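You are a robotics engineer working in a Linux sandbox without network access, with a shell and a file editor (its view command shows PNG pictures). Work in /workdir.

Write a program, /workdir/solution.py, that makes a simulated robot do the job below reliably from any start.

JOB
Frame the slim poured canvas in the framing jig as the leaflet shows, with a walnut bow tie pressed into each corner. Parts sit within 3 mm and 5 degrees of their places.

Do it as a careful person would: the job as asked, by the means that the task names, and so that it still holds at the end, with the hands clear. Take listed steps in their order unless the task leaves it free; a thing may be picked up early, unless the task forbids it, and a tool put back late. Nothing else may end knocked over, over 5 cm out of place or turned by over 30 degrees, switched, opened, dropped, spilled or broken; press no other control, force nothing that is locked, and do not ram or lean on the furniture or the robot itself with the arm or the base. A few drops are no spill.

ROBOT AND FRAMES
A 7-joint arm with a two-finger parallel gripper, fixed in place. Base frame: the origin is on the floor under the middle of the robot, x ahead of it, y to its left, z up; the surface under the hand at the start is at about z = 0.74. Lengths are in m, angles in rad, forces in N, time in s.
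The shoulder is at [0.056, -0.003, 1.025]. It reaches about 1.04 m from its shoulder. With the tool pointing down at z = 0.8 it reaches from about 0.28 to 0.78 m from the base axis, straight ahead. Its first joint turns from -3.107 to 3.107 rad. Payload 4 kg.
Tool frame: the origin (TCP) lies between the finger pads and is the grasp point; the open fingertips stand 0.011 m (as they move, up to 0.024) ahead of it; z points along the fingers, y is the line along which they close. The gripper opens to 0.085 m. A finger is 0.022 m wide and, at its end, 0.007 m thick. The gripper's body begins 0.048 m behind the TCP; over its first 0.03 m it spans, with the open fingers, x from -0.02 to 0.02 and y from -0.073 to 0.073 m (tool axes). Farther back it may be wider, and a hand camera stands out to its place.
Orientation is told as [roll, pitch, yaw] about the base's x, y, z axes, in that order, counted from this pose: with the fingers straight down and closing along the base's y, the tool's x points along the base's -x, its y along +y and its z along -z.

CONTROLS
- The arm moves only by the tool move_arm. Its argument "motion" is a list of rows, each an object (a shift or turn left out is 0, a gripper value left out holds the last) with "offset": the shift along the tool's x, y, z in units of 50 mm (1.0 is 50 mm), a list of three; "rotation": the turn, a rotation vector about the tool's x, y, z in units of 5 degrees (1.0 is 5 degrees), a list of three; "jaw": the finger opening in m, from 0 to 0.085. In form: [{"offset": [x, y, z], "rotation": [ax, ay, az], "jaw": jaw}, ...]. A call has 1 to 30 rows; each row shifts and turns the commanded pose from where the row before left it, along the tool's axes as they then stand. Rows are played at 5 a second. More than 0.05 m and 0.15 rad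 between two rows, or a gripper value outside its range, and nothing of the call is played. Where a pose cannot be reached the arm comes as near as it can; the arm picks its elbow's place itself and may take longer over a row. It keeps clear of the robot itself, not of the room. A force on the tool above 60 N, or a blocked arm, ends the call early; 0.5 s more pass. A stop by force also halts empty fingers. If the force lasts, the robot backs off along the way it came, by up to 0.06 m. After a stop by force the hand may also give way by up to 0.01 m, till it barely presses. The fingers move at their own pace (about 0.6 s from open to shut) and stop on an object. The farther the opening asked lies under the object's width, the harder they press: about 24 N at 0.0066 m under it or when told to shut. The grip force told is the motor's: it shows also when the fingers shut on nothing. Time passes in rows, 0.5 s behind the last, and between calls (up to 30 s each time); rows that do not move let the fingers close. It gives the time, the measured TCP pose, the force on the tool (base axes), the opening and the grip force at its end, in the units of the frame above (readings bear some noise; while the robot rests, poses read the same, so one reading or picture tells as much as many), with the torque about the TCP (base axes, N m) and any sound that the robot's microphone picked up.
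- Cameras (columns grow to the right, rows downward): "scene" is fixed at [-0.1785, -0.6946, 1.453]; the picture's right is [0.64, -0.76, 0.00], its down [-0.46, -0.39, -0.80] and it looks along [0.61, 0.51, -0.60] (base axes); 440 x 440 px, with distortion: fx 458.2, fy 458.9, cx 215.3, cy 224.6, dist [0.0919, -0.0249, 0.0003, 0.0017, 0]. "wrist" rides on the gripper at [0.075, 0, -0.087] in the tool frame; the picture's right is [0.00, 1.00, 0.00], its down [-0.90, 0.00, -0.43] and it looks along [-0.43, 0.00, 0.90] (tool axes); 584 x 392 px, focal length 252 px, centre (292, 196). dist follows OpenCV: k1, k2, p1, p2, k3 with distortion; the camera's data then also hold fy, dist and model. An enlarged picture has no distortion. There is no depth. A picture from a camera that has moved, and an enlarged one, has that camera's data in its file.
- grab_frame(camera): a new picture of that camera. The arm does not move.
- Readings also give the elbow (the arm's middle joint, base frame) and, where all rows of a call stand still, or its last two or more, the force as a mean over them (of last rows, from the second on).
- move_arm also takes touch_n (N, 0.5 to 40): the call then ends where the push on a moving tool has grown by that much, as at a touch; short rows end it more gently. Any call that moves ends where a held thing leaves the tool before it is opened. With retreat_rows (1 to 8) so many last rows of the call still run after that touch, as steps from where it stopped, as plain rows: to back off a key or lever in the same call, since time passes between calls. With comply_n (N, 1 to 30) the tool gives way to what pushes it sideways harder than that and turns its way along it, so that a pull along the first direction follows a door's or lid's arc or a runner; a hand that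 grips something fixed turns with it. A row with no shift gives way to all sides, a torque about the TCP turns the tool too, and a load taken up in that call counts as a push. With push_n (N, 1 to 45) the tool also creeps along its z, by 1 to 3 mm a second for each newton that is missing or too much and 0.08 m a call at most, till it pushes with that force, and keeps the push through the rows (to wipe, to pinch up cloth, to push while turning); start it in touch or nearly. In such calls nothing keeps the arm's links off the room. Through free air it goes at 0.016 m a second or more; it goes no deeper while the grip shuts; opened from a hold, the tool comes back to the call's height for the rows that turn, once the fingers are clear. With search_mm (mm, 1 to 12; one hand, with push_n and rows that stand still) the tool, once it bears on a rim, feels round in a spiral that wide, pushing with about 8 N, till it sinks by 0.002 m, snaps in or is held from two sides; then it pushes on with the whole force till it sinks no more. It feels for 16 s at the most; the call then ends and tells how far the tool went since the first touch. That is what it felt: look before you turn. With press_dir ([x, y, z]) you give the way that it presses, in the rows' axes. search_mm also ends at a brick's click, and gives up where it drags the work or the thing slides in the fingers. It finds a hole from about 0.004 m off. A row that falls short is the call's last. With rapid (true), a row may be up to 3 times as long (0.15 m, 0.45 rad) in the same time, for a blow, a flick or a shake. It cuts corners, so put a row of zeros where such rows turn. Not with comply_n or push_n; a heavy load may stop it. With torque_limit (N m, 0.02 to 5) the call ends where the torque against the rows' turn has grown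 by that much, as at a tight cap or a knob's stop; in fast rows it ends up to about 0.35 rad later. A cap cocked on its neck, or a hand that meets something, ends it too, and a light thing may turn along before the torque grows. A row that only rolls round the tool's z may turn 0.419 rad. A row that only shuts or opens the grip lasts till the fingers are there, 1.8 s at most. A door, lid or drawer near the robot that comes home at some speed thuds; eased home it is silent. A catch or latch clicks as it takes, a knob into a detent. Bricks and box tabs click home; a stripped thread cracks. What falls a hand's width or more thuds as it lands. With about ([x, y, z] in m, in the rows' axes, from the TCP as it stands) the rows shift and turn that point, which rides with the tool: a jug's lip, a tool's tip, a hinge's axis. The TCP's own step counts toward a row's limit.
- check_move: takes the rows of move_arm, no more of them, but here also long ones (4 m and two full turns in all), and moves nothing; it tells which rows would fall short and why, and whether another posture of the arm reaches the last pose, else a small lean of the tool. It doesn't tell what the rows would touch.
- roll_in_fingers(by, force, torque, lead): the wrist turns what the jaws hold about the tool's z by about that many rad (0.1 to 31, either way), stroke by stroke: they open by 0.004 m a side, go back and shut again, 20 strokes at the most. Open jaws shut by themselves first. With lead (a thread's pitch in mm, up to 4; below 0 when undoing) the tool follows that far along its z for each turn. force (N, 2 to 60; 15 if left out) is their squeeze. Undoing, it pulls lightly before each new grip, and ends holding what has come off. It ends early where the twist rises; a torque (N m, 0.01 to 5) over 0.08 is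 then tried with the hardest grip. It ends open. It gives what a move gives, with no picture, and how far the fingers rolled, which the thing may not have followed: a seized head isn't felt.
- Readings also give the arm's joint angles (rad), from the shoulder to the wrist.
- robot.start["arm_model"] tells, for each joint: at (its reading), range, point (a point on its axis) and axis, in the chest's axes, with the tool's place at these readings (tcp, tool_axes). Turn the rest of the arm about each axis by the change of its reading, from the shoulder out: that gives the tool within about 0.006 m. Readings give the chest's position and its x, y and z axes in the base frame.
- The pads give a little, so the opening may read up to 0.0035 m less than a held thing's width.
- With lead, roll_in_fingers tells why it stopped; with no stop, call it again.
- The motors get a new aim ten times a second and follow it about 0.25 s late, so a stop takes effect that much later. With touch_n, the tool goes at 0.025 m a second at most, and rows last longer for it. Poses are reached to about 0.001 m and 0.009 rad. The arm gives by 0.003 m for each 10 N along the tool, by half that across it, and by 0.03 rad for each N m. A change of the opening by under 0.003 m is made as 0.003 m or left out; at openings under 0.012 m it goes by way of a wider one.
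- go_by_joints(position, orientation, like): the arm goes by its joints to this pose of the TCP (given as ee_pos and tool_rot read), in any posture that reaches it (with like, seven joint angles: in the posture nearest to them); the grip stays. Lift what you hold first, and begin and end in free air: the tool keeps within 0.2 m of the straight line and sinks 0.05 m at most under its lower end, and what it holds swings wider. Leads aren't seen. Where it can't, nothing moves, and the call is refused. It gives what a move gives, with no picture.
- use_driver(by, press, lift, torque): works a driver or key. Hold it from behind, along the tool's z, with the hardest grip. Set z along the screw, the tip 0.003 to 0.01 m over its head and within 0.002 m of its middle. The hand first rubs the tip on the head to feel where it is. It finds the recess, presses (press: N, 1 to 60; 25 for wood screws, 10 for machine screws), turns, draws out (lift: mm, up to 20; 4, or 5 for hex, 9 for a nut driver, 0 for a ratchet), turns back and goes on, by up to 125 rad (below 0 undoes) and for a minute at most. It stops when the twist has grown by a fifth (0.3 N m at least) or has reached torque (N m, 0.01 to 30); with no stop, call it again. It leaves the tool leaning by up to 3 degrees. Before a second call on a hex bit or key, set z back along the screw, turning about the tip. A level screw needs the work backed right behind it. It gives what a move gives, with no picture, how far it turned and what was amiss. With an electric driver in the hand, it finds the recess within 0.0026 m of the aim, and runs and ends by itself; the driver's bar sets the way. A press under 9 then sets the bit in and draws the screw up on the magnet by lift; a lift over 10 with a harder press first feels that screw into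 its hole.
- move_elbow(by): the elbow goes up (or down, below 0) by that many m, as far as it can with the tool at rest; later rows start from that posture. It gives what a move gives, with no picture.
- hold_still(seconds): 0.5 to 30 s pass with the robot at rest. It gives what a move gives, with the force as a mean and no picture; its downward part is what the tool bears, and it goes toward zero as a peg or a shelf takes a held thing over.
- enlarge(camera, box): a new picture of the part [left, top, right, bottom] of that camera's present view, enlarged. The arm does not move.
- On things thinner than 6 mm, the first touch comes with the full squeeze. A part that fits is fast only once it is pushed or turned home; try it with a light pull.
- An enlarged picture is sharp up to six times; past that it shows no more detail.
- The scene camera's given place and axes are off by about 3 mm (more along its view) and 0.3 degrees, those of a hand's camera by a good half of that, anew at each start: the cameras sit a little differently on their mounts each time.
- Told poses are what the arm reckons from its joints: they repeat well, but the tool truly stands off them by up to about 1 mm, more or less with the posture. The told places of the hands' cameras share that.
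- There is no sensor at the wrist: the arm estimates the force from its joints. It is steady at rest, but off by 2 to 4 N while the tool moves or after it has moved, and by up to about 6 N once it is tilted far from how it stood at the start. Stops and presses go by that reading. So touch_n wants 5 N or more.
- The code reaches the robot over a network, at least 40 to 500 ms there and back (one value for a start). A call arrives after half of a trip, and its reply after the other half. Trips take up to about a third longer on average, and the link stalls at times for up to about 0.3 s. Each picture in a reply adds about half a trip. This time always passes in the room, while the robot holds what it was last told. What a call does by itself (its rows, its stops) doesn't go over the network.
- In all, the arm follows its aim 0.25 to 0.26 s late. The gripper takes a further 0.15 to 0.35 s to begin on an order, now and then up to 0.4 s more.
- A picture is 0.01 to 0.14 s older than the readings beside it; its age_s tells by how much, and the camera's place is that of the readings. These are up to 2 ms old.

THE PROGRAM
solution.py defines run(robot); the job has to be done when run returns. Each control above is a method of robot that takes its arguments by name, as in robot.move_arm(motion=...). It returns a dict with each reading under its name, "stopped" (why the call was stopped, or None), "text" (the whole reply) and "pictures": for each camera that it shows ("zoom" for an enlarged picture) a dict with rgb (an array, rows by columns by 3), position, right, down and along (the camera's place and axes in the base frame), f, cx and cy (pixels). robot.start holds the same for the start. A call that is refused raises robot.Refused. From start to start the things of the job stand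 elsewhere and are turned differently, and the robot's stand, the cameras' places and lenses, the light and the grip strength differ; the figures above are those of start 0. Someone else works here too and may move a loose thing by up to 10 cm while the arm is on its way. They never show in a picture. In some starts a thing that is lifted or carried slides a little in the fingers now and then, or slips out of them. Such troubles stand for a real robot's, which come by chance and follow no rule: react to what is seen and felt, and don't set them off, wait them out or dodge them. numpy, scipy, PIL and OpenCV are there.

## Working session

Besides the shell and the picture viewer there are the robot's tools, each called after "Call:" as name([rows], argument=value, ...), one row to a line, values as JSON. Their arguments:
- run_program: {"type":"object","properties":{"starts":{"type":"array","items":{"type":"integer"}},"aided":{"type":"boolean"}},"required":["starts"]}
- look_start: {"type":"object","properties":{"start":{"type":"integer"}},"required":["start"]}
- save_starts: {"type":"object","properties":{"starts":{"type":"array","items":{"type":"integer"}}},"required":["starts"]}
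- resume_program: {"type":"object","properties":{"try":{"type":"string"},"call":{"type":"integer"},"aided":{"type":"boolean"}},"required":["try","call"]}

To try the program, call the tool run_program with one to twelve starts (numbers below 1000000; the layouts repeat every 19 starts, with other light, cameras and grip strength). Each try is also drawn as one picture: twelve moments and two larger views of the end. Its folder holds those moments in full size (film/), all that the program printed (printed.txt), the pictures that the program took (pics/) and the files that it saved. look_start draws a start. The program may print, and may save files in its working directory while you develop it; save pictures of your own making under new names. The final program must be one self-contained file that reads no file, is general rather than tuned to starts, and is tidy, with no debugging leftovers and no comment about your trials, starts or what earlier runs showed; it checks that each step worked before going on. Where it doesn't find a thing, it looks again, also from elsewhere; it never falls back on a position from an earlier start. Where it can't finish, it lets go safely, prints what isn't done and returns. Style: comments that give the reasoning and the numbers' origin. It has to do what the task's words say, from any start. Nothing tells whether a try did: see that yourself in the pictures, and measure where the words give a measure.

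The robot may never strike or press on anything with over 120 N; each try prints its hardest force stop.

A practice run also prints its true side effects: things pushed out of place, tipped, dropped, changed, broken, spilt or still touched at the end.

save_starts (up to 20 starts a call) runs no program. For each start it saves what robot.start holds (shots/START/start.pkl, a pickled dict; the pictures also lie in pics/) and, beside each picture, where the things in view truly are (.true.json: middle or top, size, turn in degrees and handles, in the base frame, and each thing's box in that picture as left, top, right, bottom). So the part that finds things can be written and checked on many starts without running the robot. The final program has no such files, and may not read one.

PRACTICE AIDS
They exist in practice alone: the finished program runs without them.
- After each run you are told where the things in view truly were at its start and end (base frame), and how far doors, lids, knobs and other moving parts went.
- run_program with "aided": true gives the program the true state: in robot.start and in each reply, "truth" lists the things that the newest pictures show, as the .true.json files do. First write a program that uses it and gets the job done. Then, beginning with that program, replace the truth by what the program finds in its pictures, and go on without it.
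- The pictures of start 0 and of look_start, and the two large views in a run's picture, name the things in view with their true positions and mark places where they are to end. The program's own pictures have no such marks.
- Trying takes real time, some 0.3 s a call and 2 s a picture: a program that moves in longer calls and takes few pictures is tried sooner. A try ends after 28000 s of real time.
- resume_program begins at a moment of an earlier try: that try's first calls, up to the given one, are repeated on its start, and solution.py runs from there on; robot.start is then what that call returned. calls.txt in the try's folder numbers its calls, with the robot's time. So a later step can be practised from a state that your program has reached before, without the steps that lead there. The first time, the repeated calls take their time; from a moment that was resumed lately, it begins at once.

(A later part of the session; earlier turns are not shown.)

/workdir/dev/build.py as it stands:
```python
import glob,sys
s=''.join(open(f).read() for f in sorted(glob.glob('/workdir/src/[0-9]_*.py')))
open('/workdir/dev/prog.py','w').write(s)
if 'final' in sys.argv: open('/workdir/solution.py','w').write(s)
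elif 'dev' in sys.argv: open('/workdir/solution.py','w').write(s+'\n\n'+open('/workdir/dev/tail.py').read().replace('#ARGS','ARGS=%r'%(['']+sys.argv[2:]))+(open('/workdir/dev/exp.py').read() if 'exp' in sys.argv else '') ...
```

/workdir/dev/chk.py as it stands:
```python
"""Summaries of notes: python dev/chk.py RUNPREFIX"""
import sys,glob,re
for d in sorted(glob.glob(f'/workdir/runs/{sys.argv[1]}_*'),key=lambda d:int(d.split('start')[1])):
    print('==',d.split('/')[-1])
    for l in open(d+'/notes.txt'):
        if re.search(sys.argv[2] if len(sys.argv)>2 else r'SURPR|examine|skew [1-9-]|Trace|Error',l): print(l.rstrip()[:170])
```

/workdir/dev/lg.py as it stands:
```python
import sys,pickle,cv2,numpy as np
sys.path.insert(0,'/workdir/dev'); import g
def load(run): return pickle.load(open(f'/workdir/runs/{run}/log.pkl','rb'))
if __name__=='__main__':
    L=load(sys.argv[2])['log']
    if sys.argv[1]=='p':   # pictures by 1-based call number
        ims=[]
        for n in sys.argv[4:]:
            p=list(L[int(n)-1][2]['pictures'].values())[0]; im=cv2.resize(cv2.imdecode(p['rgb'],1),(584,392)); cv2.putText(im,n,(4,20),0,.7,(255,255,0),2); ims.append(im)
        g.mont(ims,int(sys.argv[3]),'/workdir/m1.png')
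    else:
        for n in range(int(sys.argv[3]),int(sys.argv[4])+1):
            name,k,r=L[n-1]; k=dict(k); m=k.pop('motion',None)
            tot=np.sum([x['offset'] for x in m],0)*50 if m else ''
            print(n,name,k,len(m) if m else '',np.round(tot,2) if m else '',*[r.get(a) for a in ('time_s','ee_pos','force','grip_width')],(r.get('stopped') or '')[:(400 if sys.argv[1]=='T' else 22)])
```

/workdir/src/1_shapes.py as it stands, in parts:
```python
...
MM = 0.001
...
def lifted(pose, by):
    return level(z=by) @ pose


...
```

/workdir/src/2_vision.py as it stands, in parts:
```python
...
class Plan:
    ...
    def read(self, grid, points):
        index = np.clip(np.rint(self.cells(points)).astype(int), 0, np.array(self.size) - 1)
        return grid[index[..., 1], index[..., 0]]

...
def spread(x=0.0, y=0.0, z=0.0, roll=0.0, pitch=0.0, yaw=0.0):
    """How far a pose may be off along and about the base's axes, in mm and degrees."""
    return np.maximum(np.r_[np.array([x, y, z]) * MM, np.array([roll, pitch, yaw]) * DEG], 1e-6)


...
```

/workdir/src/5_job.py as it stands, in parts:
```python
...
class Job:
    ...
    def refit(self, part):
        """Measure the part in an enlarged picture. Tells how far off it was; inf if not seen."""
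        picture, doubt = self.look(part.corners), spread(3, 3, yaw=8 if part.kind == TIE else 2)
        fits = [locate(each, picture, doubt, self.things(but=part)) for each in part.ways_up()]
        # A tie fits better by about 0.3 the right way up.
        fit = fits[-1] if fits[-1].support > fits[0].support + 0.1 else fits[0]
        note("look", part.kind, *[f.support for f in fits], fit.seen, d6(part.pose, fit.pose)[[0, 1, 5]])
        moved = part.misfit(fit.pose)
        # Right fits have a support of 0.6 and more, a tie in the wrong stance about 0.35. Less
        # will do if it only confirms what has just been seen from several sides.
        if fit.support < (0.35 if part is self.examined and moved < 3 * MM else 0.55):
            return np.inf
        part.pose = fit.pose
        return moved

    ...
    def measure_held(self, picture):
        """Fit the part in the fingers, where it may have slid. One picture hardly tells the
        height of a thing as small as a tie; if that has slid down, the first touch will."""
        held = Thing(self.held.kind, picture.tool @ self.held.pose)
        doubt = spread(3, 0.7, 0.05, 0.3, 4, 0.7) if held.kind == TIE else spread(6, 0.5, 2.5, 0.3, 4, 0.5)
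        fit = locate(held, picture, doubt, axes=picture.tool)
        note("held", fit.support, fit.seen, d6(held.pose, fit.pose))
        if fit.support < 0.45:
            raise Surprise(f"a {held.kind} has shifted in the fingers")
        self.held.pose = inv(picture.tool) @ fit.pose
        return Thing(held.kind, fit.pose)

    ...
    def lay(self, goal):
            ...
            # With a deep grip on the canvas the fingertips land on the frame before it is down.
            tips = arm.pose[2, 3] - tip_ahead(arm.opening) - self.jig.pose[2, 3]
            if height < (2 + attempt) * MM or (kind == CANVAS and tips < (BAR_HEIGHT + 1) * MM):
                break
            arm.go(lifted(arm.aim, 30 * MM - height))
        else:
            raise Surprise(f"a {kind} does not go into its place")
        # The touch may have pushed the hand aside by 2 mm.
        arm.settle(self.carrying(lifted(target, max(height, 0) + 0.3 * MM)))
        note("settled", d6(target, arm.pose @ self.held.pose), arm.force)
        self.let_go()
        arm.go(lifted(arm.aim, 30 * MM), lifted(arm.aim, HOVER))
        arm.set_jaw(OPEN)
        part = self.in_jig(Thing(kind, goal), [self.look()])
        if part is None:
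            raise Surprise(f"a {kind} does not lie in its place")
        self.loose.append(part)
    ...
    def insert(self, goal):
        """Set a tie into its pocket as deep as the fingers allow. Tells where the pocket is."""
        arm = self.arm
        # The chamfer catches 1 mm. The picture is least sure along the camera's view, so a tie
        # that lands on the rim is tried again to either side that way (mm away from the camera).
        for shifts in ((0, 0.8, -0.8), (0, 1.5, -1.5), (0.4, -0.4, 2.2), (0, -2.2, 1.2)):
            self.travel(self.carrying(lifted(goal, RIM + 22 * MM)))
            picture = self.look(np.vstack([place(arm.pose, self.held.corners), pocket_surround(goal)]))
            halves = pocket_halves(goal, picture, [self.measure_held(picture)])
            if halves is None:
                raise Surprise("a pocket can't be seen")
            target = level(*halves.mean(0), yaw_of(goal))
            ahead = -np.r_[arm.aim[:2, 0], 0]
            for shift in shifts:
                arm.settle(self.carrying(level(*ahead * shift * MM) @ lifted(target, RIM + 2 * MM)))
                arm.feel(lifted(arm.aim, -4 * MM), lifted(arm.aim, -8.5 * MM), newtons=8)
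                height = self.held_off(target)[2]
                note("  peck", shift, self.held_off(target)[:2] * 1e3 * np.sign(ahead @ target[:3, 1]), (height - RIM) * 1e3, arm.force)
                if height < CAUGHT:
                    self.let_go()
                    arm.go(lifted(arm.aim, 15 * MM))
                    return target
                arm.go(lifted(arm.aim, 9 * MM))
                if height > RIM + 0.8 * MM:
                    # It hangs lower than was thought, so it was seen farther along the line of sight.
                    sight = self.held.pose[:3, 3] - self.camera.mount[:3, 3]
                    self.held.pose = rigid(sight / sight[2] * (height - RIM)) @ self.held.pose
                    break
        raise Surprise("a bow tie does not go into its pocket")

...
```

```bash
cd /workdir && sed -i 's/^grip=\[x/P.note=lambda *a:0\ngrip=[x/' dev/t_peck.py && python dev/t_peck.py 022 023
```

```text
in
 -6.7 | x -0.56 -0.55 -0.55 | y  0.16 | z  -6.7  -6.7  -6.7 022_start10 165
 -7.0 | x -0.54 -0.58 -0.60 | y -0.14 | z  -7.0  -6.9  -6.9 023_start17 222
 -6.6 | x -0.44 -0.23 -0.07 | y -0.19 | z  -6.6  -6.9  -7.2 023_start17 190
 -6.0 | x -0.37 -0.29 -0.59 | y -0.53 | z  -6.0  -6.1  -5.6 022_start10 140
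 -6.5 | x -0.35 -0.31 -0.23 | y -0.29 | z  -6.5  -6.6  -6.7 023_start15 242
 -7.1 | x -0.34 -0.49 -0.60 | y  0.21 | z  -7.1  -6.9  -6.7 022_start8 222
 -6.2 | x -0.30  0.23  0.50 | y  0.21 | z  -4.4  -5.3  -5.8 022_start9 319
 -6.4 | x -0.27 -0.08 -0.31 | y  0.53 | z  -6.4  -6.7  -6.3 022_start9 339
 -6.2 | x -0.27 -0.30 -0.02 | y -0.07 | z  -6.2  -6.1  -6.6 023_start18 247
 -6.8 | x -0.20 -0.22 -0.16 | y  0.26 | z  -6.8  -6.8  -6.9 023_start17 253
 -7.0 | x -0.18 -0.24  0.03 | y -0.07 | z  -7.0  -6.9  -7.3 022_start3 341
 -6.8 | x -0.14 -0.29 -0.36 | y -0.33 | z  -6.8  -6.5  -6.4 022_start10 190
 -7.2 | x -0.08 -0.10 -0.12 | y -0.23 | z  -7.2  -7.2  -7.1 022_start11 218
 -5.5 | x -0.07  0.03  0.06 | y  0.14 | z  -5.5  -5.7  -5.7 022_start3 307
 -6.2 | x -0.04  0.20  0.32 | y  0.56 | z  -6.2  -6.5  -6.6 023_start14 244
 -6.8 | x -0.03 -0.14 -0.18 | y  0.34 | z  -6.8  -6.6  -6.5 022_start10 224
 -6.1 | x  0.01  0.19  0.66 | y -0.19 | z  -6.1  -6.4  -7.1 023_start14 157
 -7.3 | x  0.01  0.27  0.40 | y -0.83 | z  -7.3  -7.7  -7.9 023_start18 189
 -6.2 | x  0.05  0.09  0.13 | y -0.32 | z  -6.2  -6.3  -6.3 022_start8 189
 -6.0 | x  0.13  0.22  0.33 | y -0.03 | z  -6.0  -6.1  -6.3 023_start15 217
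 -6.3 | x  0.18  0.17  0.17 | y -0.12 | z  -6.3  -6.3  -6.3 022_start8 165
 -6.7 | x  0.20  1.11  1.18 | y -0.16 | z  -6.7  -8.0  -8.2 023_start14 184
 -6.5 | x  0.21  0.34  0.45 | y -0.02 | z  -6.5  -6.7  -6.9 022_start8 138
 -7.0 | x  0.22  0.34  0.33 | y -0.03 | z  -7.0  -7.2  -7.2 023_start3 263
 -7.0 | x  0.25  0.18  0.16 | y  0.21 | z  -7.0  -6.9  -6.8 023_start3 209
 -6.3 | x  0.25  0.33  0.37 | y -0.30 | z  -6.3  -6.4  -6.5 022_start13 253
 -6.7 | x  0.26  0.76  0.98 | y -0.09 | z  -6.7  -7.3  -7.6 023_start14 221
 -7.0 | x  0.28  0.14  0.11 | y  0.64 | z  -7.0  -6.8  -6.7 023_start18 162
 -5.9 | x  0.32  0.34  0.31 | y  0.06 | z  -5.9  -5.9  -5.9 022_start3 265
 -7.2 | x  0.36  0.56  0.32 | y  0.40 | z  -7.2  -7.5  -7.1 022_start11 165
 -6.9 | x  0.41  0.39  0.41 | y  0.19 | z  -6.9  -6.9  -6.9 022_start9 248
 -5.4 | x  0.42  0.11  0.23 | y  0.36 | z  -5.4  -4.9  -5.1 023_start16 137
 -6.5 | x  0.43  0.58  0.20 | y  0.30 | z  -6.5  -6.7  -6.1 023_start15 151
 -6.8 | x  0.44  0.53  0.51 | y -0.32 | z  -6.8  -6.9  -6.9 023_start3 238
 -5.0 | x  0.46  0.53  0.58 | y -0.01 | z  -5.0  -5.1  -5.2 023_start17 156
 -5.5 | x  0.49  0.43  0.34 | y -0.53 | z  -5.5  -5.4  -5.3 023_start15 265
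 -6.3 | x  0.51  0.45  0.43 | y  1.02 | z  -6.3  -6.2  -6.2 023_start18 214
 -7.1 | x  0.63  0.47  0.39 | y  0.41 | z  -7.1  -6.8  -6.7 022_start9 281
 -5.5 | x  0.63  0.33  0.03 | y -0.00 | z  -5.5  -5.0  -4.5 023_start16 181
 -7.0 | x  0.64  0.57  0.45 | y  0.66 | z  -7.0  -6.9  -6.7 022_start11 125
 -6.1 | x  0.66  0.56  0.53 | y  0.31 | z  -6.1  -5.9  -5.9 023_start16 238
 -6.4 | x  0.67  0.59  0.87 | y -0.05 | z  -6.4  -6.3  -6.7 022_start13 347
 -5.7 | x  0.69  0.71  0.42 | y -0.16 | z  -5.7  -5.7  -5.2 023_start16 204
 -5.9 | x  0.87  1.12  1.20 | y  0.18 | z  -5.9  -6.3  -6.4 022_start13 316
 -6.9 | x  1.03  1.07  1.08 | y -0.12 | z  -6.9  -7.0  -7.0 022_start11 196
 -6.9 | x  1.38  1.14  1.29 | y  0.84 | z  -6.9  -6.5  -6.8 022_start13 226
out
 -0.6 | x -1.90 -1.37 -1.10 | y -0.73 | z   1.2   0.3  -0.2 022_start9 313
 -1.0 | x -0.79 -1.26 -1.15 | y -0.39 | z  -1.0  -0.2  -0.4 023_start16 164
 -1.0 | x -0.72 -1.18 -1.08 | y -0.32 | z  -1.0  -0.2  -0.4 023_start16 173
 -1.2 | x -0.57 -0.87 -1.18 | y -0.21 | z  -1.2  -0.7  -0.2 023_start16 178
  0.3 | x -0.47  0.54  0.59 | y -0.36 | z   0.3  -0.9  -1.0 023_start14 216
 -2.0 | x -0.40 -0.32 -0.34 | y -0.47 | z  -2.0  -2.1  -2.1 023_start3 234
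 -0.2 | x -0.32 -0.56 -0.41 | y  0.28 | z  -0.2   0.2  -0.1 022_start13 220
 -0.4 | x -0.29 -0.45 -0.53 | y  0.06 | z  -0.4  -0.1   0.0 022_start9 275
  1.7 | x -0.22  0.30  0.56 | y -0.24 | z   1.8   0.8   0.3 022_start9 305
 -1.2 | x -0.01 -0.48 -0.37 | y  0.10 | z  -1.2  -0.4  -0.6 023_start16 170
 -1.5 | x  0.10  0.15  0.15 | y -0.26 | z  -1.5  -1.6  -1.6 022_start11 190
 -0.0 | x  0.11  0.32  0.48 | y -0.08 | z  -0.0  -0.3  -0.6 023_start17 183
 -1.3 | x  0.17  0.24  0.29 | y -1.07 | z  -1.3  -1.4  -1.5 023_start17 152
 -0.4 | x  0.22  0.21  0.26 | y  0.55 | z  -0.4  -0.4  -0.5 023_start17 243
  0.4 | x  0.24  1.24  1.30 | y -0.19 | z   0.4  -0.8  -0.9 023_start14 209
 -0.3 | x  0.31  0.28  0.25 | y -0.55 | z  -0.3  -0.2  -0.2 023_start17 212
 -0.2 | x  0.52  0.47  0.74 | y  0.36 | z  -0.2  -0.1  -0.5 022_start3 329
 -0.2 | x  0.60  0.54  0.81 | y  0.43 | z  -0.2  -0.1  -0.5 022_start3 335
  0.5 | x  0.74  1.74  1.79 | y  0.13 | z   0.5  -0.7  -0.8 023_start14 213
 -0.3 | x  0.80  0.77  0.74 | y -0.62 | z  -0.3  -0.2  -0.2 023_start17 217
 -0.4 | x  0.82  1.03  1.19 | y -0.22 | z  -0.4  -0.7  -1.0 023_start17 187
 -0.2 | x  1.50  1.48  1.54 | y  0.13 | z  -0.2  -0.2  -0.3 023_start17 248
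```

```bash
cd /workdir && python - <<'EOF'
exec(open('dev/sub.py').read()) if False else None
open('dev/sub.py','w').write('''def sub(p,*pairs):
    s=open('/workdir/src/'+p).read()
    for a,b in pairs:
        assert s.count(a)==1,(p,a,s.count(a))
        s=s.replace(a,b)
    open('/workdir/src/'+p,'w').write(s)
''')
exec(open('dev/sub.py').read())
sub('5_job.py',
('spread(3, 0.7, 0.05, 0.3, 4, 0.7)','spread(3, 0.7, 0.5, 0.3, 4, 0.7)'),
('((0, 0.8, -0.8), (0, 1.5, -1.5), (0.4, -0.4, 2.2), (0, -2.2, 1.2))','((0.2, 0.9, -0.5), (0.2, 1.6, -1.2), (0.5, -0.2, 2.2), (0.2, -1.8, 1.2))'),
('lifted(arm.aim, -8.5 * MM), newtons=8)','lifted(arm.aim, -8.5 * MM), newtons=10)'),
)
EOF
python dev/build.py dev snap 023_start3 335
```

```text
(no output)
```

Call:
resume_program(try="023_start3", call=335)

```text
start 3: the program ran to its end; ended at 645 s after 72 calls; force stops 0; side effects: none; picture: runs/024_start3/film.png
truly, at the start (base frame, m): long frame bar middle [0.378, 0.082, 0.749], turned 178.0 degrees; short frame bar middle [0.412, -0.274, 0.749], turned -36.0 degrees; long frame bar middle [0.555, 0.159, 0.749], turned -91.0 degrees; short frame bar middle [0.419, -0.442, 0.749], turned -104.0 degrees; walnut bow tie middle [0.62, -0.671, 0.747], turned -102.0 degrees; walnut bow tie middle [0.565, -0.359, 0.747], turned -133.0 degrees; walnut bow tie middle [0.673, -0.162, 0.747], turned 120.0 degrees; walnut bow tie middle [0.601, -0.41, 0.747], turned 66.0 degrees; slim poured canvas middle [0.68, 0.086, 0.75], turned 89.0 degrees
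truly, at the end (base frame, m): long frame bar middle [0.585, -0.181, 0.761], turned 90.0 degrees; short frame bar middle [0.545, -0.274, 0.761], turned 0.0 degrees; long frame bar middle [0.505, -0.18, 0.761], turned -90.0 degrees; short frame bar middle [0.545, -0.087, 0.761], turned 179.0 degrees; walnut bow tie middle [0.499, -0.28, 0.765], turned -45.0 degrees; walnut bow tie middle [0.591, -0.082, 0.765], turned -45.0 degrees; walnut bow tie middle [0.591, -0.28, 0.765], turned 45.0 degrees; walnut bow tie middle [0.499, -0.081, 0.765], turned 45.0 degrees; slim poured canvas middle [0.545, -0.179, 0.768], turned -90.0 degrees; frame leaflet middle [0.845, -0.243, 0.873], turned -81.0 degrees
The canvas is framed.
calls 72 cpu 12 surprises 0
```

```bash
cd /workdir && cut -c1-150 runs/024_start3/notes.txt; python dev/lg.py p 024_start3 3 $(grep "look bow" runs/024_start3/notes.txt | awk '{print $1-335}' | head -9)
```

```text
335 MOVE bow tie None [359.75 -684.07 747.00] -> [363.82 -580.28] skew 0.00 lean 15.00 cost 0.75
337 look bow tie 0.66 1.00 312 [-1.98 -2.02 -0.00]
337 MOVE bow tie None [358.97 -686.79 747.00] -> [361.94 -581.26] skew 0.00 lean 30.00 cost 1.60
339 look bow tie 1.00 0.60 295 [-0.30 0.23 0.10]
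342 look bow tie 1.00 0.35 411 [-0.57 0.11 -0.02]
343 grip 20.10 [-0.69 0.58 0.28 0.23 0.02 -0.10]
346 down [-0.15 -0.15 -1.23]
348 MOVE bow tie None [367.95 -578.16 746.00] -> [418.29 -548.32] skew 0.00 lean 30.00 cost 1.50
350 look bow tie 0.89 0.61 285 [-1.16 0.00 0.00]
353 look bow tie 0.81 0.61 398 [-0.16 -0.00 0.00]
354 grip 20.10 [0.55 -0.66 0.54 -0.19 0.20 -0.16]
357 down [0.24 -0.98 0.80]
359 MOVE bow tie 3 [419.90 -547.49 747.00] -> [498.22 -277.76] skew 0.00 lean 0.00 cost 0.00
361  halves 0.84 [1.03 -0.41] 0.86 [0.14 -0.53]
363 look bow tie 0.98 0.71 334 [-0.85 -3.58 -0.30]
366 look bow tie 0.88 0.60 462 [0.25 -0.34 -0.04]
367 grip 20.10 [0.37 -0.21 0.34 0.00 0.17 -0.07]
370 held 0.80 243 [-0.47 -0.17 -0.26 0.48 -0.09 -0.31]
370  halves 1.00 [-0.87 -0.22] 1.00 [-1.72 -0.36]
373   peck 0.20 [-0.45 -0.11] -7.16 [2.40 0.40 -2.10]
377   press 25 0.08 [-0.90 1.50 2.00]
380 MOVE canvas 0 [678.76 88.09 750.00] -> [544.68 -178.98] skew 0.00 lean 0.00 cost 0.00
382 look canvas 0.80 249 [1.73 0.84 0.01]
385 look canvas 0.73 223 [0.02 -0.11 -0.01]
386 grip 54.00 [-0.01 0.56 -0.52 -0.29 -0.00 0.07]
389 held 0.96 143 [-0.76 0.34 -1.26 -0.03 0.23 -0.13]
393 laid [-0.21 -0.39 -1.16 -0.14 0.05 0.05] [1.60 1.50 0.20]
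395 settled [-0.21 0.07 0.34 -0.20 0.05 0.05] [0.70 1.60 -0.60]
399 in jig canvas 0.88 0.97 148 [0.41 -0.07 -0.30 0.12 -0.02 0.10]
405 in jig canvas 0.97 0.89 399 [0.54 -0.06 0.20 -0.57 0.11 0.64]
```

View /workdir/m1.png

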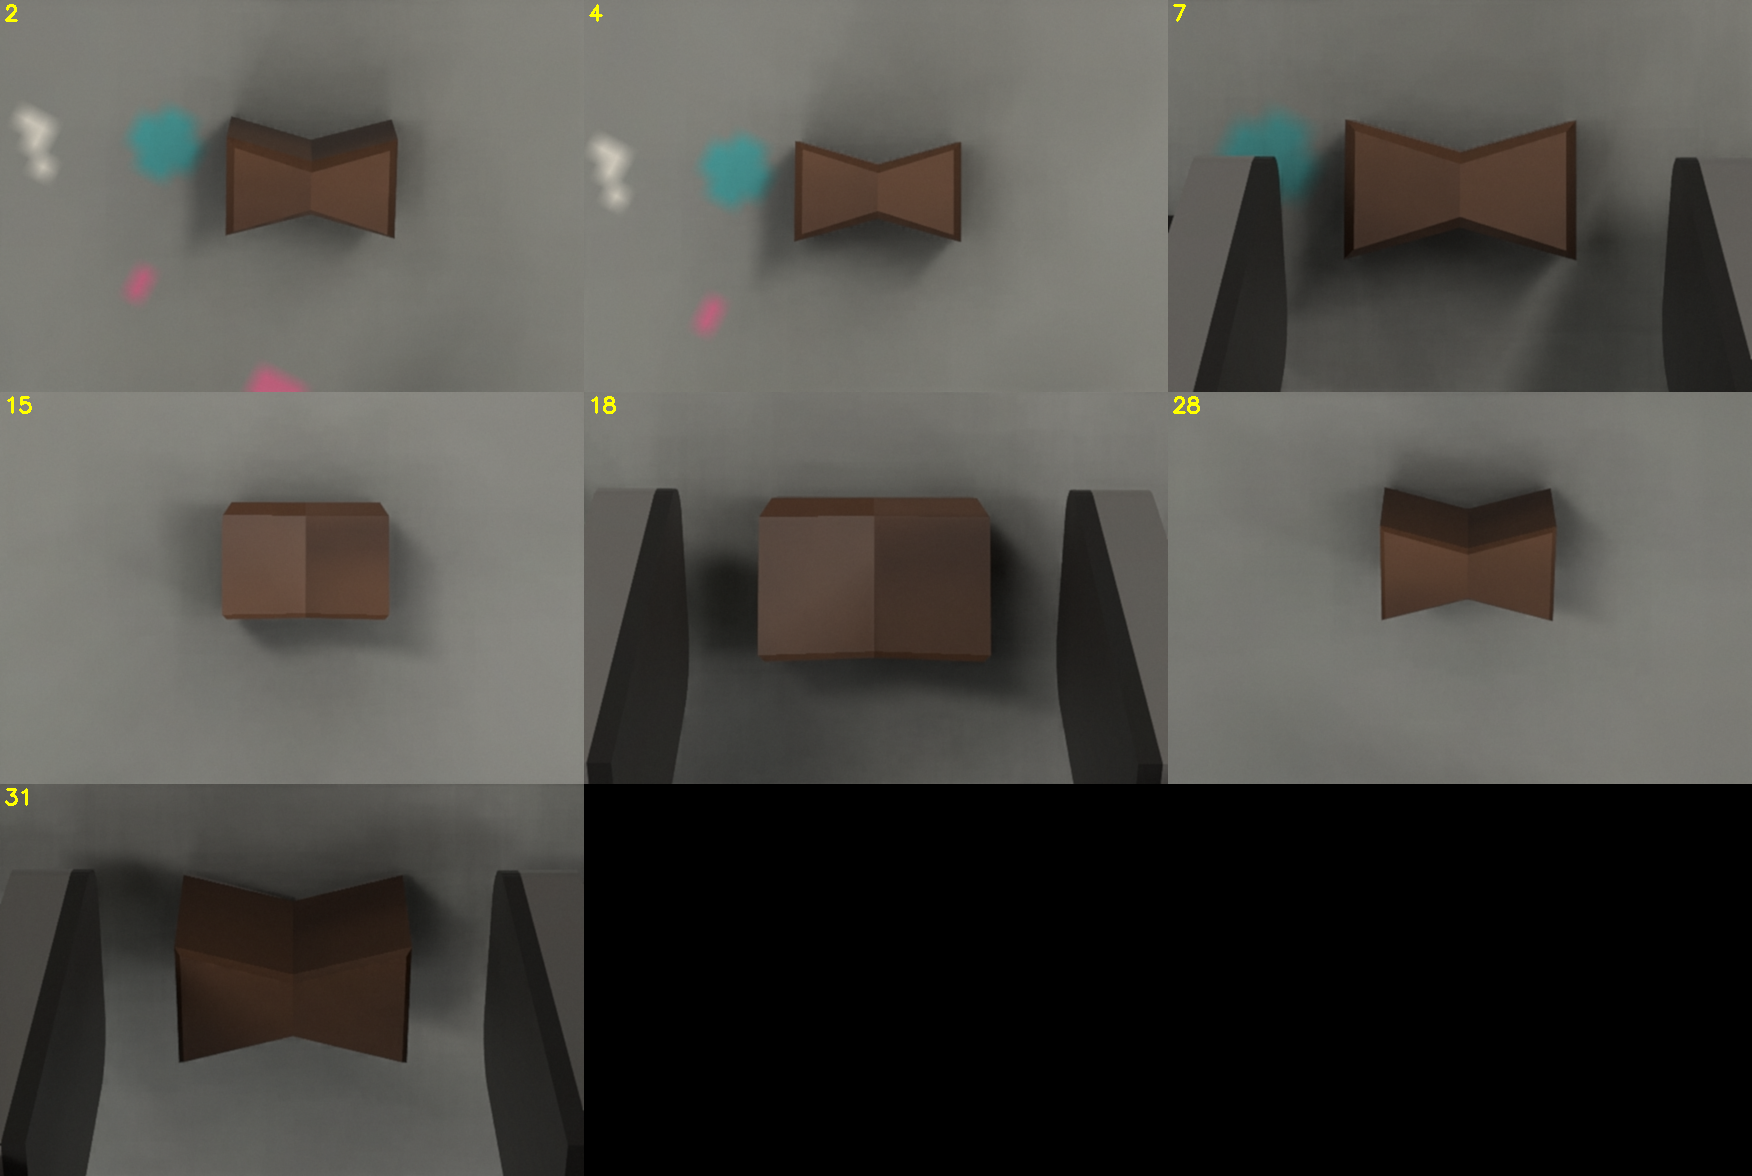

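```bash
cd /workdir && python - <<'EOF'
exec(open('dev/sub.py').read())
sub('5_job.py',
('max(height, 0) + 0.3 * MM','height + 0.6 * MM'),
('''        # Right fits have a support of 0.6 and more, a tie in the wrong stance about 0.35. Less''','''        # Right fits have a support of 0.7 and more, a tie in the wrong stance about 0.4. Less'''),
('moved < 3 * MM else 0.55)','moved < 3 * MM else 0.6)'))
EOF
python dev/build.py dev
```

```text
(no output)
```

Call:
run_program(starts=[19,20,21,22,23,24,25,26,27,28,29,30])

```text
start 19: the program ran to its end; ended at 140 s after 96 calls; force stops 0; side effects: none; picture: runs/025_start19/film.png
truly, at the start (base frame, m): long frame bar middle [0.417, 0.21, 0.749], turned -39.0 degrees; short frame bar middle [0.347, -0.338, 0.749], turned -150.0 degrees; long frame bar middle [0.564, 0.214, 0.749], turned -89.0 degrees; short frame bar middle [0.35, -0.171, 0.749], turned 121.0 degrees; walnut bow tie middle [0.359, -0.551, 0.747], turned 46.0 degrees; walnut bow tie middle [0.483, -0.378, 0.747], turned -106.0 degrees; walnut bow tie middle [0.434, -0.508, 0.747], turned 2.0 degrees; walnut bow tie middle [0.524, -0.459, 0.747], turned 69.0 degrees; slim poured canvas middle [0.662, 0.223, 0.75], turned -111.0 degrees
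truly, at the end (base frame, m): long frame bar middle [0.417, 0.21, 0.749], turned -39.0 degrees; short frame bar middle [0.347, -0.338, 0.749], turned -150.0 degrees; long frame bar middle [0.564, 0.214, 0.749], turned -89.0 degrees; short frame bar middle [0.35, -0.171, 0.749], turned 121.0 degrees; walnut bow tie middle [0.359, -0.551, 0.747], turned 46.0 degrees; walnut bow tie middle [0.483, -0.378, 0.747], turned -106.0 degrees; walnut bow tie middle [0.434, -0.508, 0.747], turned 2.0 degrees; walnut bow tie middle [0.524, -0.459, 0.747], turned 69.0 degrees; slim poured canvas middle [0.662, 0.223, 0.75], turned -111.0 degrees
Not fitted: 2 x long bar, 2 x short bar, 4 x bow tie, 1 x canvas.
On the way: the arm stopped: it fell short
calls 96 cpu 0 surprises 25

start 20: the program ran to its end; ended at 476 s after 334 calls; force stops 0; side effects: none; picture: runs/025_start20/film.png
truly, at the start (base frame, m): long frame bar middle [0.389, 0.461, 0.749], turned -96.0 degrees; short frame bar middle [0.362, 0.051, 0.749], turned -8.0 degrees; long frame bar middle [0.516, 0.491, 0.749], turned -84.0 degrees; short frame bar middle [0.539, -0.081, 0.749], turned 90.0 degrees; walnut bow tie middle [0.762, -0.2, 0.747], turned 113.0 degrees; walnut bow tie middle [0.69, -0.017, 0.747], turned -171.0 degrees; walnut bow tie middle [0.585, -0.185, 0.747], turned -50.0 degrees; walnut bow tie middle [0.321, -0.109, 0.747], turned -13.0 degrees; slim poured canvas middle [0.632, 0.452, 0.75], turned 60.0 degrees; comb tine middle [0.566, -0.326, 0.773], turned -90.0 degrees; comb tine middle [0.565, -0.366, 0.773], turned -90.0 degrees; tine holder middle [0.565, -0.365, 0.754], turned -92.0 degrees; comb tine middle [0.563, -0.406, 0.773], turned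 -90.0 degrees; thumb nut middle [0.64, -0.395, 0.747], turned -90.0 degrees
truly, at the end (base frame, m): long frame bar middle [0.505, 0.17, 0.761], turned -90.0 degrees; short frame bar middle [0.545, 0.263, 0.761], turned 180.0 degrees; long frame bar middle [0.585, 0.17, 0.761], turned 90.0 degrees; short frame bar middle [0.545, 0.076, 0.761], turned 0.0 degrees; walnut bow tie middle [0.498, 0.269, 0.765], turned 45.0 degrees; walnut bow tie middle [0.591, 0.269, 0.765], turned 136.0 degrees; walnut bow tie middle [0.499, 0.071, 0.765], turned -45.0 degrees; walnut bow tie middle [0.591, 0.071, 0.765], turned -135.0 degrees; slim poured canvas middle [0.544, 0.17, 0.768], turned -90.0 degrees; frame leaflet middle [0.844, 0.083, 0.873], turned -91.0 degrees
The canvas is framed.
On the way: the hand can't get at a bow tie; a bow tie was not found
calls 334 cpu 39 surprises 2

start 21: the program ran to its end; ended at 397 s after 255 calls; force stops 0; side effects: none; picture: runs/025_start21/film.png
truly, at the start (base frame, m): long frame bar middle [0.351, 0.425, 0.749], turned 131.0 degrees; short frame bar middle [0.335, 0.162, 0.749], turned -101.0 degrees; long frame bar middle [0.565, 0.532, 0.749], turned 89.0 degrees; short frame bar middle [0.547, -0.18, 0.749], turned -81.0 degrees; walnut bow tie middle [0.465, -0.168, 0.747], turned 81.0 degrees; walnut bow tie middle [0.435, -0.26, 0.747], turned 151.0 degrees; walnut bow tie middle [0.68, -0.273, 0.747], turned -134.0 degrees; walnut bow tie middle [0.685, -0.097, 0.747], turned -87.0 degrees; slim poured canvas middle [0.737, 0.467, 0.75], turned 152.0 degrees; frame leaflet middle [0.851, 0.14, 0.873], turned -83.0 degrees
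truly, at the end (base frame, m): long frame bar middle [0.505, 0.169, 0.761], turned -90.0 degrees; short frame bar middle [0.545, 0.263, 0.761], turned -180.0 degrees; long frame bar middle [0.585, 0.169, 0.761], turned 90.0 degrees; short frame bar middle [0.545, 0.076, 0.761], turned 0.0 degrees; walnut bow tie middle [0.499, 0.268, 0.765], turned 46.0 degrees; walnut bow tie middle [0.499, 0.07, 0.765], turned 135.0 degrees; walnut bow tie middle [0.592, 0.268, 0.765], turned 135.0 degrees; walnut bow tie middle [0.591, 0.07, 0.765], turned -135.0 degrees; slim poured canvas middle [0.546, 0.169, 0.768], turned -90.0 degrees; frame leaflet middle [0.851, 0.14, 0.873], turned -83.0 degrees
The canvas is framed.
calls 255 cpu 23 surprises 0

start 22: the program ran to its end; ended at 1830 s after 912 calls; force stops 0; side effects: none; picture: runs/025_start22/film.png
truly, at the start (base frame, m): long frame bar middle [0.378, 0.082, 0.749], turned 178.0 degrees; short frame bar middle [0.412, -0.274, 0.749], turned -36.0 degrees; long frame bar middle [0.555, 0.159, 0.749], turned -91.0 degrees; short frame bar middle [0.419, -0.442, 0.749], turned -104.0 degrees; walnut bow tie middle [0.62, -0.671, 0.747], turned -102.0 degrees; walnut bow tie middle [0.565, -0.359, 0.747], turned -133.0 degrees; walnut bow tie middle [0.673, -0.162, 0.747], turned 120.0 degrees; walnut bow tie middle [0.601, -0.41, 0.747], turned 66.0 degrees; slim poured canvas middle [0.68, 0.086, 0.75], turned 89.0 degrees
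truly, at the end (base frame, m): long frame bar middle [0.585, -0.179, 0.761], turned 90.0 degrees; short frame bar middle [0.544, -0.273, 0.761], turned 1.0 degrees; long frame bar middle [0.504, -0.18, 0.761], turned -90.0 degrees; short frame bar middle [0.545, -0.087, 0.761], turned 180.0 degrees; walnut bow tie middle [0.616, -0.685, 0.747], turned -131.0 degrees; walnut bow tie middle [0.591, -0.278, 0.765], turned -136.0 degrees; walnut bow tie middle [0.499, -0.081, 0.765], turned 45.0 degrees; walnut bow tie middle [0.591, -0.081, 0.765], turned 136.0 degrees; slim poured canvas middle [0.68, 0.086, 0.75], turned 89.0 degrees; frame leaflet middle [0.845, -0.243, 0.873], turned -81.0 degrees
Not fitted: 1 x bow tie, 1 x canvas.
On the way: the fingers missed a bow tie; the hand can't get at a bow tie; a bow tie was not found; a bow tie is not where it was
calls 912 cpu 264 surprises 25

start 23: the program ran to its end; ended at 691 s after 395 calls; force stops 0; side effects: none; picture: runs/025_start23/film.png
truly, at the start (base frame, m): long frame bar middle [0.371, 0.21, 0.749], turned -129.0 degrees; short frame bar middle [0.452, 0.002, 0.749], turned -100.0 degrees; long frame bar middle [0.522, 0.247, 0.749], turned -87.0 degrees; short frame bar middle [0.616, -0.278, 0.749], turned -135.0 degrees; walnut bow tie middle [0.444, -0.344, 0.747], turned -58.0 degrees; walnut bow tie middle [0.728, -0.413, 0.747], turned 133.0 degrees; walnut bow tie middle [0.336, -0.113, 0.747], turned 104.0 degrees; walnut bow tie middle [0.626, -0.377, 0.747], turned 144.0 degrees; slim poured canvas middle [0.81, 0.254, 0.75], turned 1.0 degrees; frame leaflet middle [0.854, -0.107, 0.873], turned -84.0 degrees
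truly, at the end (base frame, m): long frame bar middle [0.635, -0.03, 0.761], turned 90.0 degrees; short frame bar middle [0.596, 0.063, 0.761], turned 180.0 degrees; long frame bar middle [0.555, -0.03, 0.761], turned -90.0 degrees; short frame bar middle [0.595, -0.123, 0.761], turned 0.0 degrees; walnut bow tie middle [0.641, -0.129, 0.765], turned -136.0 degrees; walnut bow tie middle [0.549, -0.129, 0.765], turned 135.0 degrees; walnut bow tie middle [0.641, 0.069, 0.765], turned -45.0 degrees; walnut bow tie middle [0.549, 0.069, 0.765], turned 45.0 degrees; slim poured canvas middle [0.596, -0.03, 0.768], turned -90.0 degrees; frame leaflet middle [0.854, -0.107, 0.873], turned -84.0 degrees
The canvas is framed.
On the way: a part has slipped from the fingers
calls 395 cpu 44 surprises 3

start 24: the program ran to its end; ended at 446 s after 307 calls; force stops 0; side effects: none; picture: runs/025_start24/film.png
truly, at the start (base frame, m): long frame bar middle [0.388, 0.038, 0.749], turned -49.0 degrees; short frame bar middle [0.445, -0.378, 0.749], turned 143.0 degrees; long frame bar middle [0.636, 0.192, 0.749], turned -101.0 degrees; short frame bar middle [0.407, -0.195, 0.749], turned 135.0 degrees; walnut bow tie middle [0.581, -0.487, 0.747], turned -141.0 degrees; walnut bow tie middle [0.707, -0.339, 0.747], turned 141.0 degrees; walnut bow tie middle [0.534, -0.468, 0.747], turned 18.0 degrees; walnut bow tie middle [0.793, -0.471, 0.747], turned 81.0 degrees; slim poured canvas middle [0.849, 0.198, 0.75], turned -64.0 degrees
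truly, at the end (base frame, m): long frame bar middle [0.635, -0.13, 0.761], turned 90.0 degrees; short frame bar middle [0.595, -0.223, 0.761], turned 0.0 degrees; long frame bar middle [0.555, -0.13, 0.761], turned -90.0 degrees; short frame bar middle [0.595, -0.037, 0.761], turned 180.0 degrees; walnut bow tie middle [0.641, -0.229, 0.765], turned -136.0 degrees; walnut bow tie middle [0.64, -0.031, 0.765], turned -45.0 degrees; walnut bow tie middle [0.548, -0.031, 0.765], turned 45.0 degrees; walnut bow tie middle [0.549, -0.229, 0.765], turned 135.0 degrees; slim poured canvas middle [0.594, -0.129, 0.768], turned -90.0 degrees; frame leaflet middle [0.882, -0.149, 0.873], turned -93.0 degrees
The canvas is framed.
calls 307 cpu 37 surprises 0

start 25: the program ran to its end; ended at 423 s after 266 calls; force stops 0; side effects: none; picture: runs/025_start25/film.png
truly, at the start (base frame, m): long frame bar middle [0.351, 0.014, 0.749], turned 50.0 degrees; short frame bar middle [0.361, -0.309, 0.749], turned 74.0 degrees; long frame bar middle [0.584, 0.016, 0.749], turned -5.0 degrees; short frame bar middle [0.685, -0.46, 0.749], turned -88.0 degrees; walnut bow tie middle [0.616, -0.401, 0.747], turned -93.0 degrees; walnut bow tie middle [0.587, -0.592, 0.747], turned 0.0 degrees; walnut bow tie middle [0.542, -0.507, 0.747], turned -38.0 degrees; walnut bow tie middle [0.403, -0.509, 0.747], turned 135.0 degrees; slim poured canvas middle [0.561, 0.126, 0.75], turned -154.0 degrees; comb tine middle [0.566, -0.676, 0.773], turned -90.0 degrees; comb tine middle [0.565, -0.716, 0.773], turned -90.0 degrees
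truly, at the end (base frame, m): long frame bar middle [0.585, -0.18, 0.761], turned 90.0 degrees; short frame bar middle [0.546, -0.087, 0.761], turned 180.0 degrees; long frame bar middle [0.505, -0.18, 0.761], turned -90.0 degrees; short frame bar middle [0.546, -0.273, 0.761], turned 0.0 degrees; walnut bow tie middle [0.591, -0.08, 0.765], turned 135.0 degrees; walnut bow tie middle [0.5, -0.279, 0.765], turned 136.0 degrees; walnut bow tie middle [0.499, -0.081, 0.765], turned -137.0 degrees; walnut bow tie middle [0.592, -0.278, 0.765], turned 45.0 degrees; slim poured canvas middle [0.545, -0.18, 0.768], turned -90.0 degrees; frame leaflet middle [0.85, -0.176, 0.873], turned -95.0 degrees
The canvas is framed.
calls 266 cpu 24 surprises 0

start 26: the program ran to its end; ended at 2618 s after 1354 calls; force stops 0; side effects: none; picture: runs/025_start26/film.png
truly, at the start (base frame, m): long frame bar middle [0.377, 0.165, 0.749], turned 147.0 degrees; short frame bar middle [0.322, -0.062, 0.749], turned 75.0 degrees; long frame bar middle [0.582, 0.247, 0.749], turned -91.0 degrees; short frame bar middle [0.5, -0.326, 0.749], turned 32.0 degrees; walnut bow tie middle [0.607, -0.396, 0.747], turned -130.0 degrees; walnut bow tie middle [0.415, -0.158, 0.747], turned -173.0 degrees; walnut bow tie middle [0.618, -0.332, 0.747], turned 31.0 degrees; walnut bow tie middle [0.673, -0.078, 0.747], turned -35.0 degrees; slim poured canvas middle [0.74, 0.221, 0.75], turned 116.0 degrees; frame leaflet middle [0.819, -0.147, 0.873], turned -90.0 degrees
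truly, at the end (base frame, m): long frame bar middle [0.585, -0.081, 0.761], turned 90.0 degrees; short frame bar middle [0.545, -0.173, 0.761], turned 0.0 degrees; long frame bar middle [0.505, -0.081, 0.761], turned -90.0 degrees; short frame bar middle [0.545, 0.013, 0.761], turned 180.0 degrees; walnut bow tie middle [0.498, 0.018, 0.765], turned -135.0 degrees; walnut bow tie middle [0.591, 0.019, 0.765], turned 136.0 degrees; walnut bow tie middle [0.591, -0.18, 0.765], turned 43.0 degrees; walnut bow tie middle [0.504, -0.179, 0.777], turned -45.0 degrees; slim poured canvas middle [0.74, 0.221, 0.75], turned 116.0 degrees; frame leaflet middle [0.819, -0.147, 0.873], turned -90.0 degrees
Not fitted: 1 x bow tie, 1 x canvas.
On the way: a part has slipped from the fingers; the hand can't get at a long bar; a long bar is not where it was; a short bar was not found; a bow tie was not found
calls 1354 cpu 1383 surprises 25

start 27: the program ran to its end; ended at 369 s after 253 calls; force stops 0; side effects: none; picture: runs/025_start27/film.png
truly, at the start (base frame, m): long frame bar middle [0.38, 0.109, 0.749], turned -112.0 degrees; short frame bar middle [0.363, -0.18, 0.749], turned 51.0 degrees; long frame bar middle [0.597, 0.216, 0.749], turned -102.0 degrees; short frame bar middle [0.406, -0.537, 0.749], turned -96.0 degrees; walnut bow tie middle [0.566, -0.385, 0.747], turned 102.0 degrees; walnut bow tie middle [0.732, -0.431, 0.747], turned -174.0 degrees; walnut bow tie middle [0.537, -0.308, 0.747], turned -1.0 degrees; walnut bow tie middle [0.62, -0.428, 0.747], turned -15.0 degrees; slim poured canvas middle [0.741, 0.217, 0.75], turned -70.0 degrees
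truly, at the end (base frame, m): long frame bar middle [0.585, -0.081, 0.761], turned 90.0 degrees; short frame bar middle [0.545, -0.174, 0.761], turned 0.0 degrees; long frame bar middle [0.505, -0.08, 0.761], turned -90.0 degrees; short frame bar middle [0.546, 0.012, 0.761], turned 180.0 degrees; walnut bow tie middle [0.499, 0.018, 0.765], turned 45.0 degrees; walnut bow tie middle [0.499, -0.18, 0.765], turned -45.0 degrees; walnut bow tie middle [0.591, 0.018, 0.765], turned -45.0 degrees; walnut bow tie middle [0.591, -0.18, 0.765], turned -135.0 degrees; slim poured canvas middle [0.545, -0.081, 0.768], turned -90.0 degrees; frame leaflet middle [0.82, -0.142, 0.873], turned -84.0 degrees
The canvas is framed.
calls 253 cpu 29 surprises 0

start 28: the program ran to its end; ended at 568 s after 363 calls; force stops 0; side effects: none; picture: runs/025_start28/film.png
truly, at the start (base frame, m): long frame bar middle [0.381, 0.184, 0.749], turned 97.0 degrees; short frame bar middle [0.754, -0.449, 0.749], turned 101.0 degrees; long frame bar middle [0.567, 0.266, 0.749], turned 61.0 degrees; short frame bar middle [0.487, -0.274, 0.749], turned -134.0 degrees; walnut bow tie middle [0.414, -0.045, 0.747], turned -96.0 degrees; walnut bow tie middle [0.73, -0.211, 0.747], turned 2.0 degrees; walnut bow tie middle [0.373, -0.051, 0.747], turned 168.0 degrees; walnut bow tie middle [0.582, -0.427, 0.747], turned -79.0 degrees; slim poured canvas middle [0.768, 0.23, 0.75], turned -15.0 degrees
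truly, at the end (base frame, m): long frame bar middle [0.635, -0.03, 0.761], turned 90.0 degrees; short frame bar middle [0.595, -0.123, 0.761], turned 0.0 degrees; long frame bar middle [0.555, -0.03, 0.761], turned -90.0 degrees; short frame bar middle [0.595, 0.063, 0.761], turned 180.0 degrees; walnut bow tie middle [0.641, -0.129, 0.765], turned -135.0 degrees; walnut bow tie middle [0.549, -0.129, 0.765], turned 135.0 degrees; walnut bow tie middle [0.549, 0.069, 0.765], turned 45.0 degrees; walnut bow tie middle [0.641, 0.069, 0.765], turned 135.0 degrees; slim poured canvas middle [0.595, -0.03, 0.768], turned -90.0 degrees; frame leaflet middle [0.896, -0.053, 0.873], turned -86.0 degrees
The canvas is framed.
On the way: the hand can't get at a long bar
calls 363 cpu 117 surprises 1

start 29: the program ran to its end; ended at 521 s after 368 calls; force stops 0; side effects: none; picture: runs/025_start29/film.png
truly, at the start (base frame, m): long frame bar middle [0.371, 0.034, 0.749], turned -68.0 degrees; short frame bar middle [0.48, -0.046, 0.749], turned 89.0 degrees; long frame bar middle [0.538, 0.253, 0.749], turned -73.0 degrees; short frame bar middle [0.351, -0.22, 0.749], turned 169.0 degrees; walnut bow tie middle [0.563, -0.327, 0.747], turned -98.0 degrees; walnut bow tie middle [0.711, -0.404, 0.747], turned 97.0 degrees; walnut bow tie middle [0.546, -0.376, 0.747], turned 169.0 degrees; walnut bow tie middle [0.407, -0.592, 0.747], turned 16.0 degrees; slim poured canvas middle [0.789, 0.235, 0.75], turned -5.0 degrees
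truly, at the end (base frame, m): long frame bar middle [0.555, -0.129, 0.761], turned -90.0 degrees; short frame bar middle [0.595, -0.223, 0.761], turned 0.0 degrees; long frame bar middle [0.635, -0.13, 0.761], turned 90.0 degrees; short frame bar middle [0.596, -0.037, 0.761], turned 180.0 degrees; walnut bow tie middle [0.641, -0.031, 0.765], turned 135.0 degrees; walnut bow tie middle [0.549, -0.228, 0.765], turned 135.0 degrees; walnut bow tie middle [0.549, -0.031, 0.765], turned 42.0 degrees; walnut bow tie middle [0.641, -0.229, 0.765], turned 45.0 degrees; slim poured canvas middle [0.595, -0.13, 0.768], turned -90.0 degrees; frame leaflet middle [0.816, -0.081, 0.873], turned -92.0 degrees
The canvas is framed.
On the way: a part has slipped from the fingers; a bow tie is not where it was
calls 368 cpu 42 surprises 2

start 30: the program ran to its end; ended at 425 s after 279 calls; force stops 0; side effects: none; picture: runs/025_start30/film.png
truly, at the start (base frame, m): long frame bar middle [0.491, 0.166, 0.749], turned -95.0 degrees; short frame bar middle [0.675, -0.257, 0.749], turned 175.0 degrees; long frame bar middle [0.66, 0.221, 0.749], turned -101.0 degrees; short frame bar middle [0.726, -0.506, 0.749], turned -95.0 degrees; walnut bow tie middle [0.539, -0.266, 0.747], turned 20.0 degrees; walnut bow tie middle [0.356, -0.461, 0.747], turned -81.0 degrees; walnut bow tie middle [0.585, -0.482, 0.747], turned 34.0 degrees; walnut bow tie middle [0.508, -0.405, 0.747], turned -22.0 degrees; slim poured canvas middle [0.814, 0.247, 0.75], turned 27.0 degrees; comb tine middle [0.616, -0.576, 0.773], turned -90.0 degrees
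truly, at the end (base frame, m): long frame bar middle [0.555, -0.08, 0.761], turned -90.0 degrees; short frame bar middle [0.595, 0.013, 0.761], turned -180.0 degrees; long frame bar middle [0.635, -0.079, 0.761], turned 90.0 degrees; short frame bar middle [0.595, -0.173, 0.761], turned 0.0 degrees; walnut bow tie middle [0.549, -0.178, 0.765], turned 135.0 degrees; walnut bow tie middle [0.642, -0.178, 0.765], turned -135.0 degrees; walnut bow tie middle [0.55, 0.02, 0.765], turned 45.0 degrees; walnut bow tie middle [0.642, 0.019, 0.765], turned 135.0 degrees; slim poured canvas middle [0.596, -0.08, 0.768], turned -90.0 degrees; frame leaflet middle [0.883, -0.101, 0.873], turned -84.0 degrees
The canvas is framed.
calls 279 cpu 24 surprises 0
```

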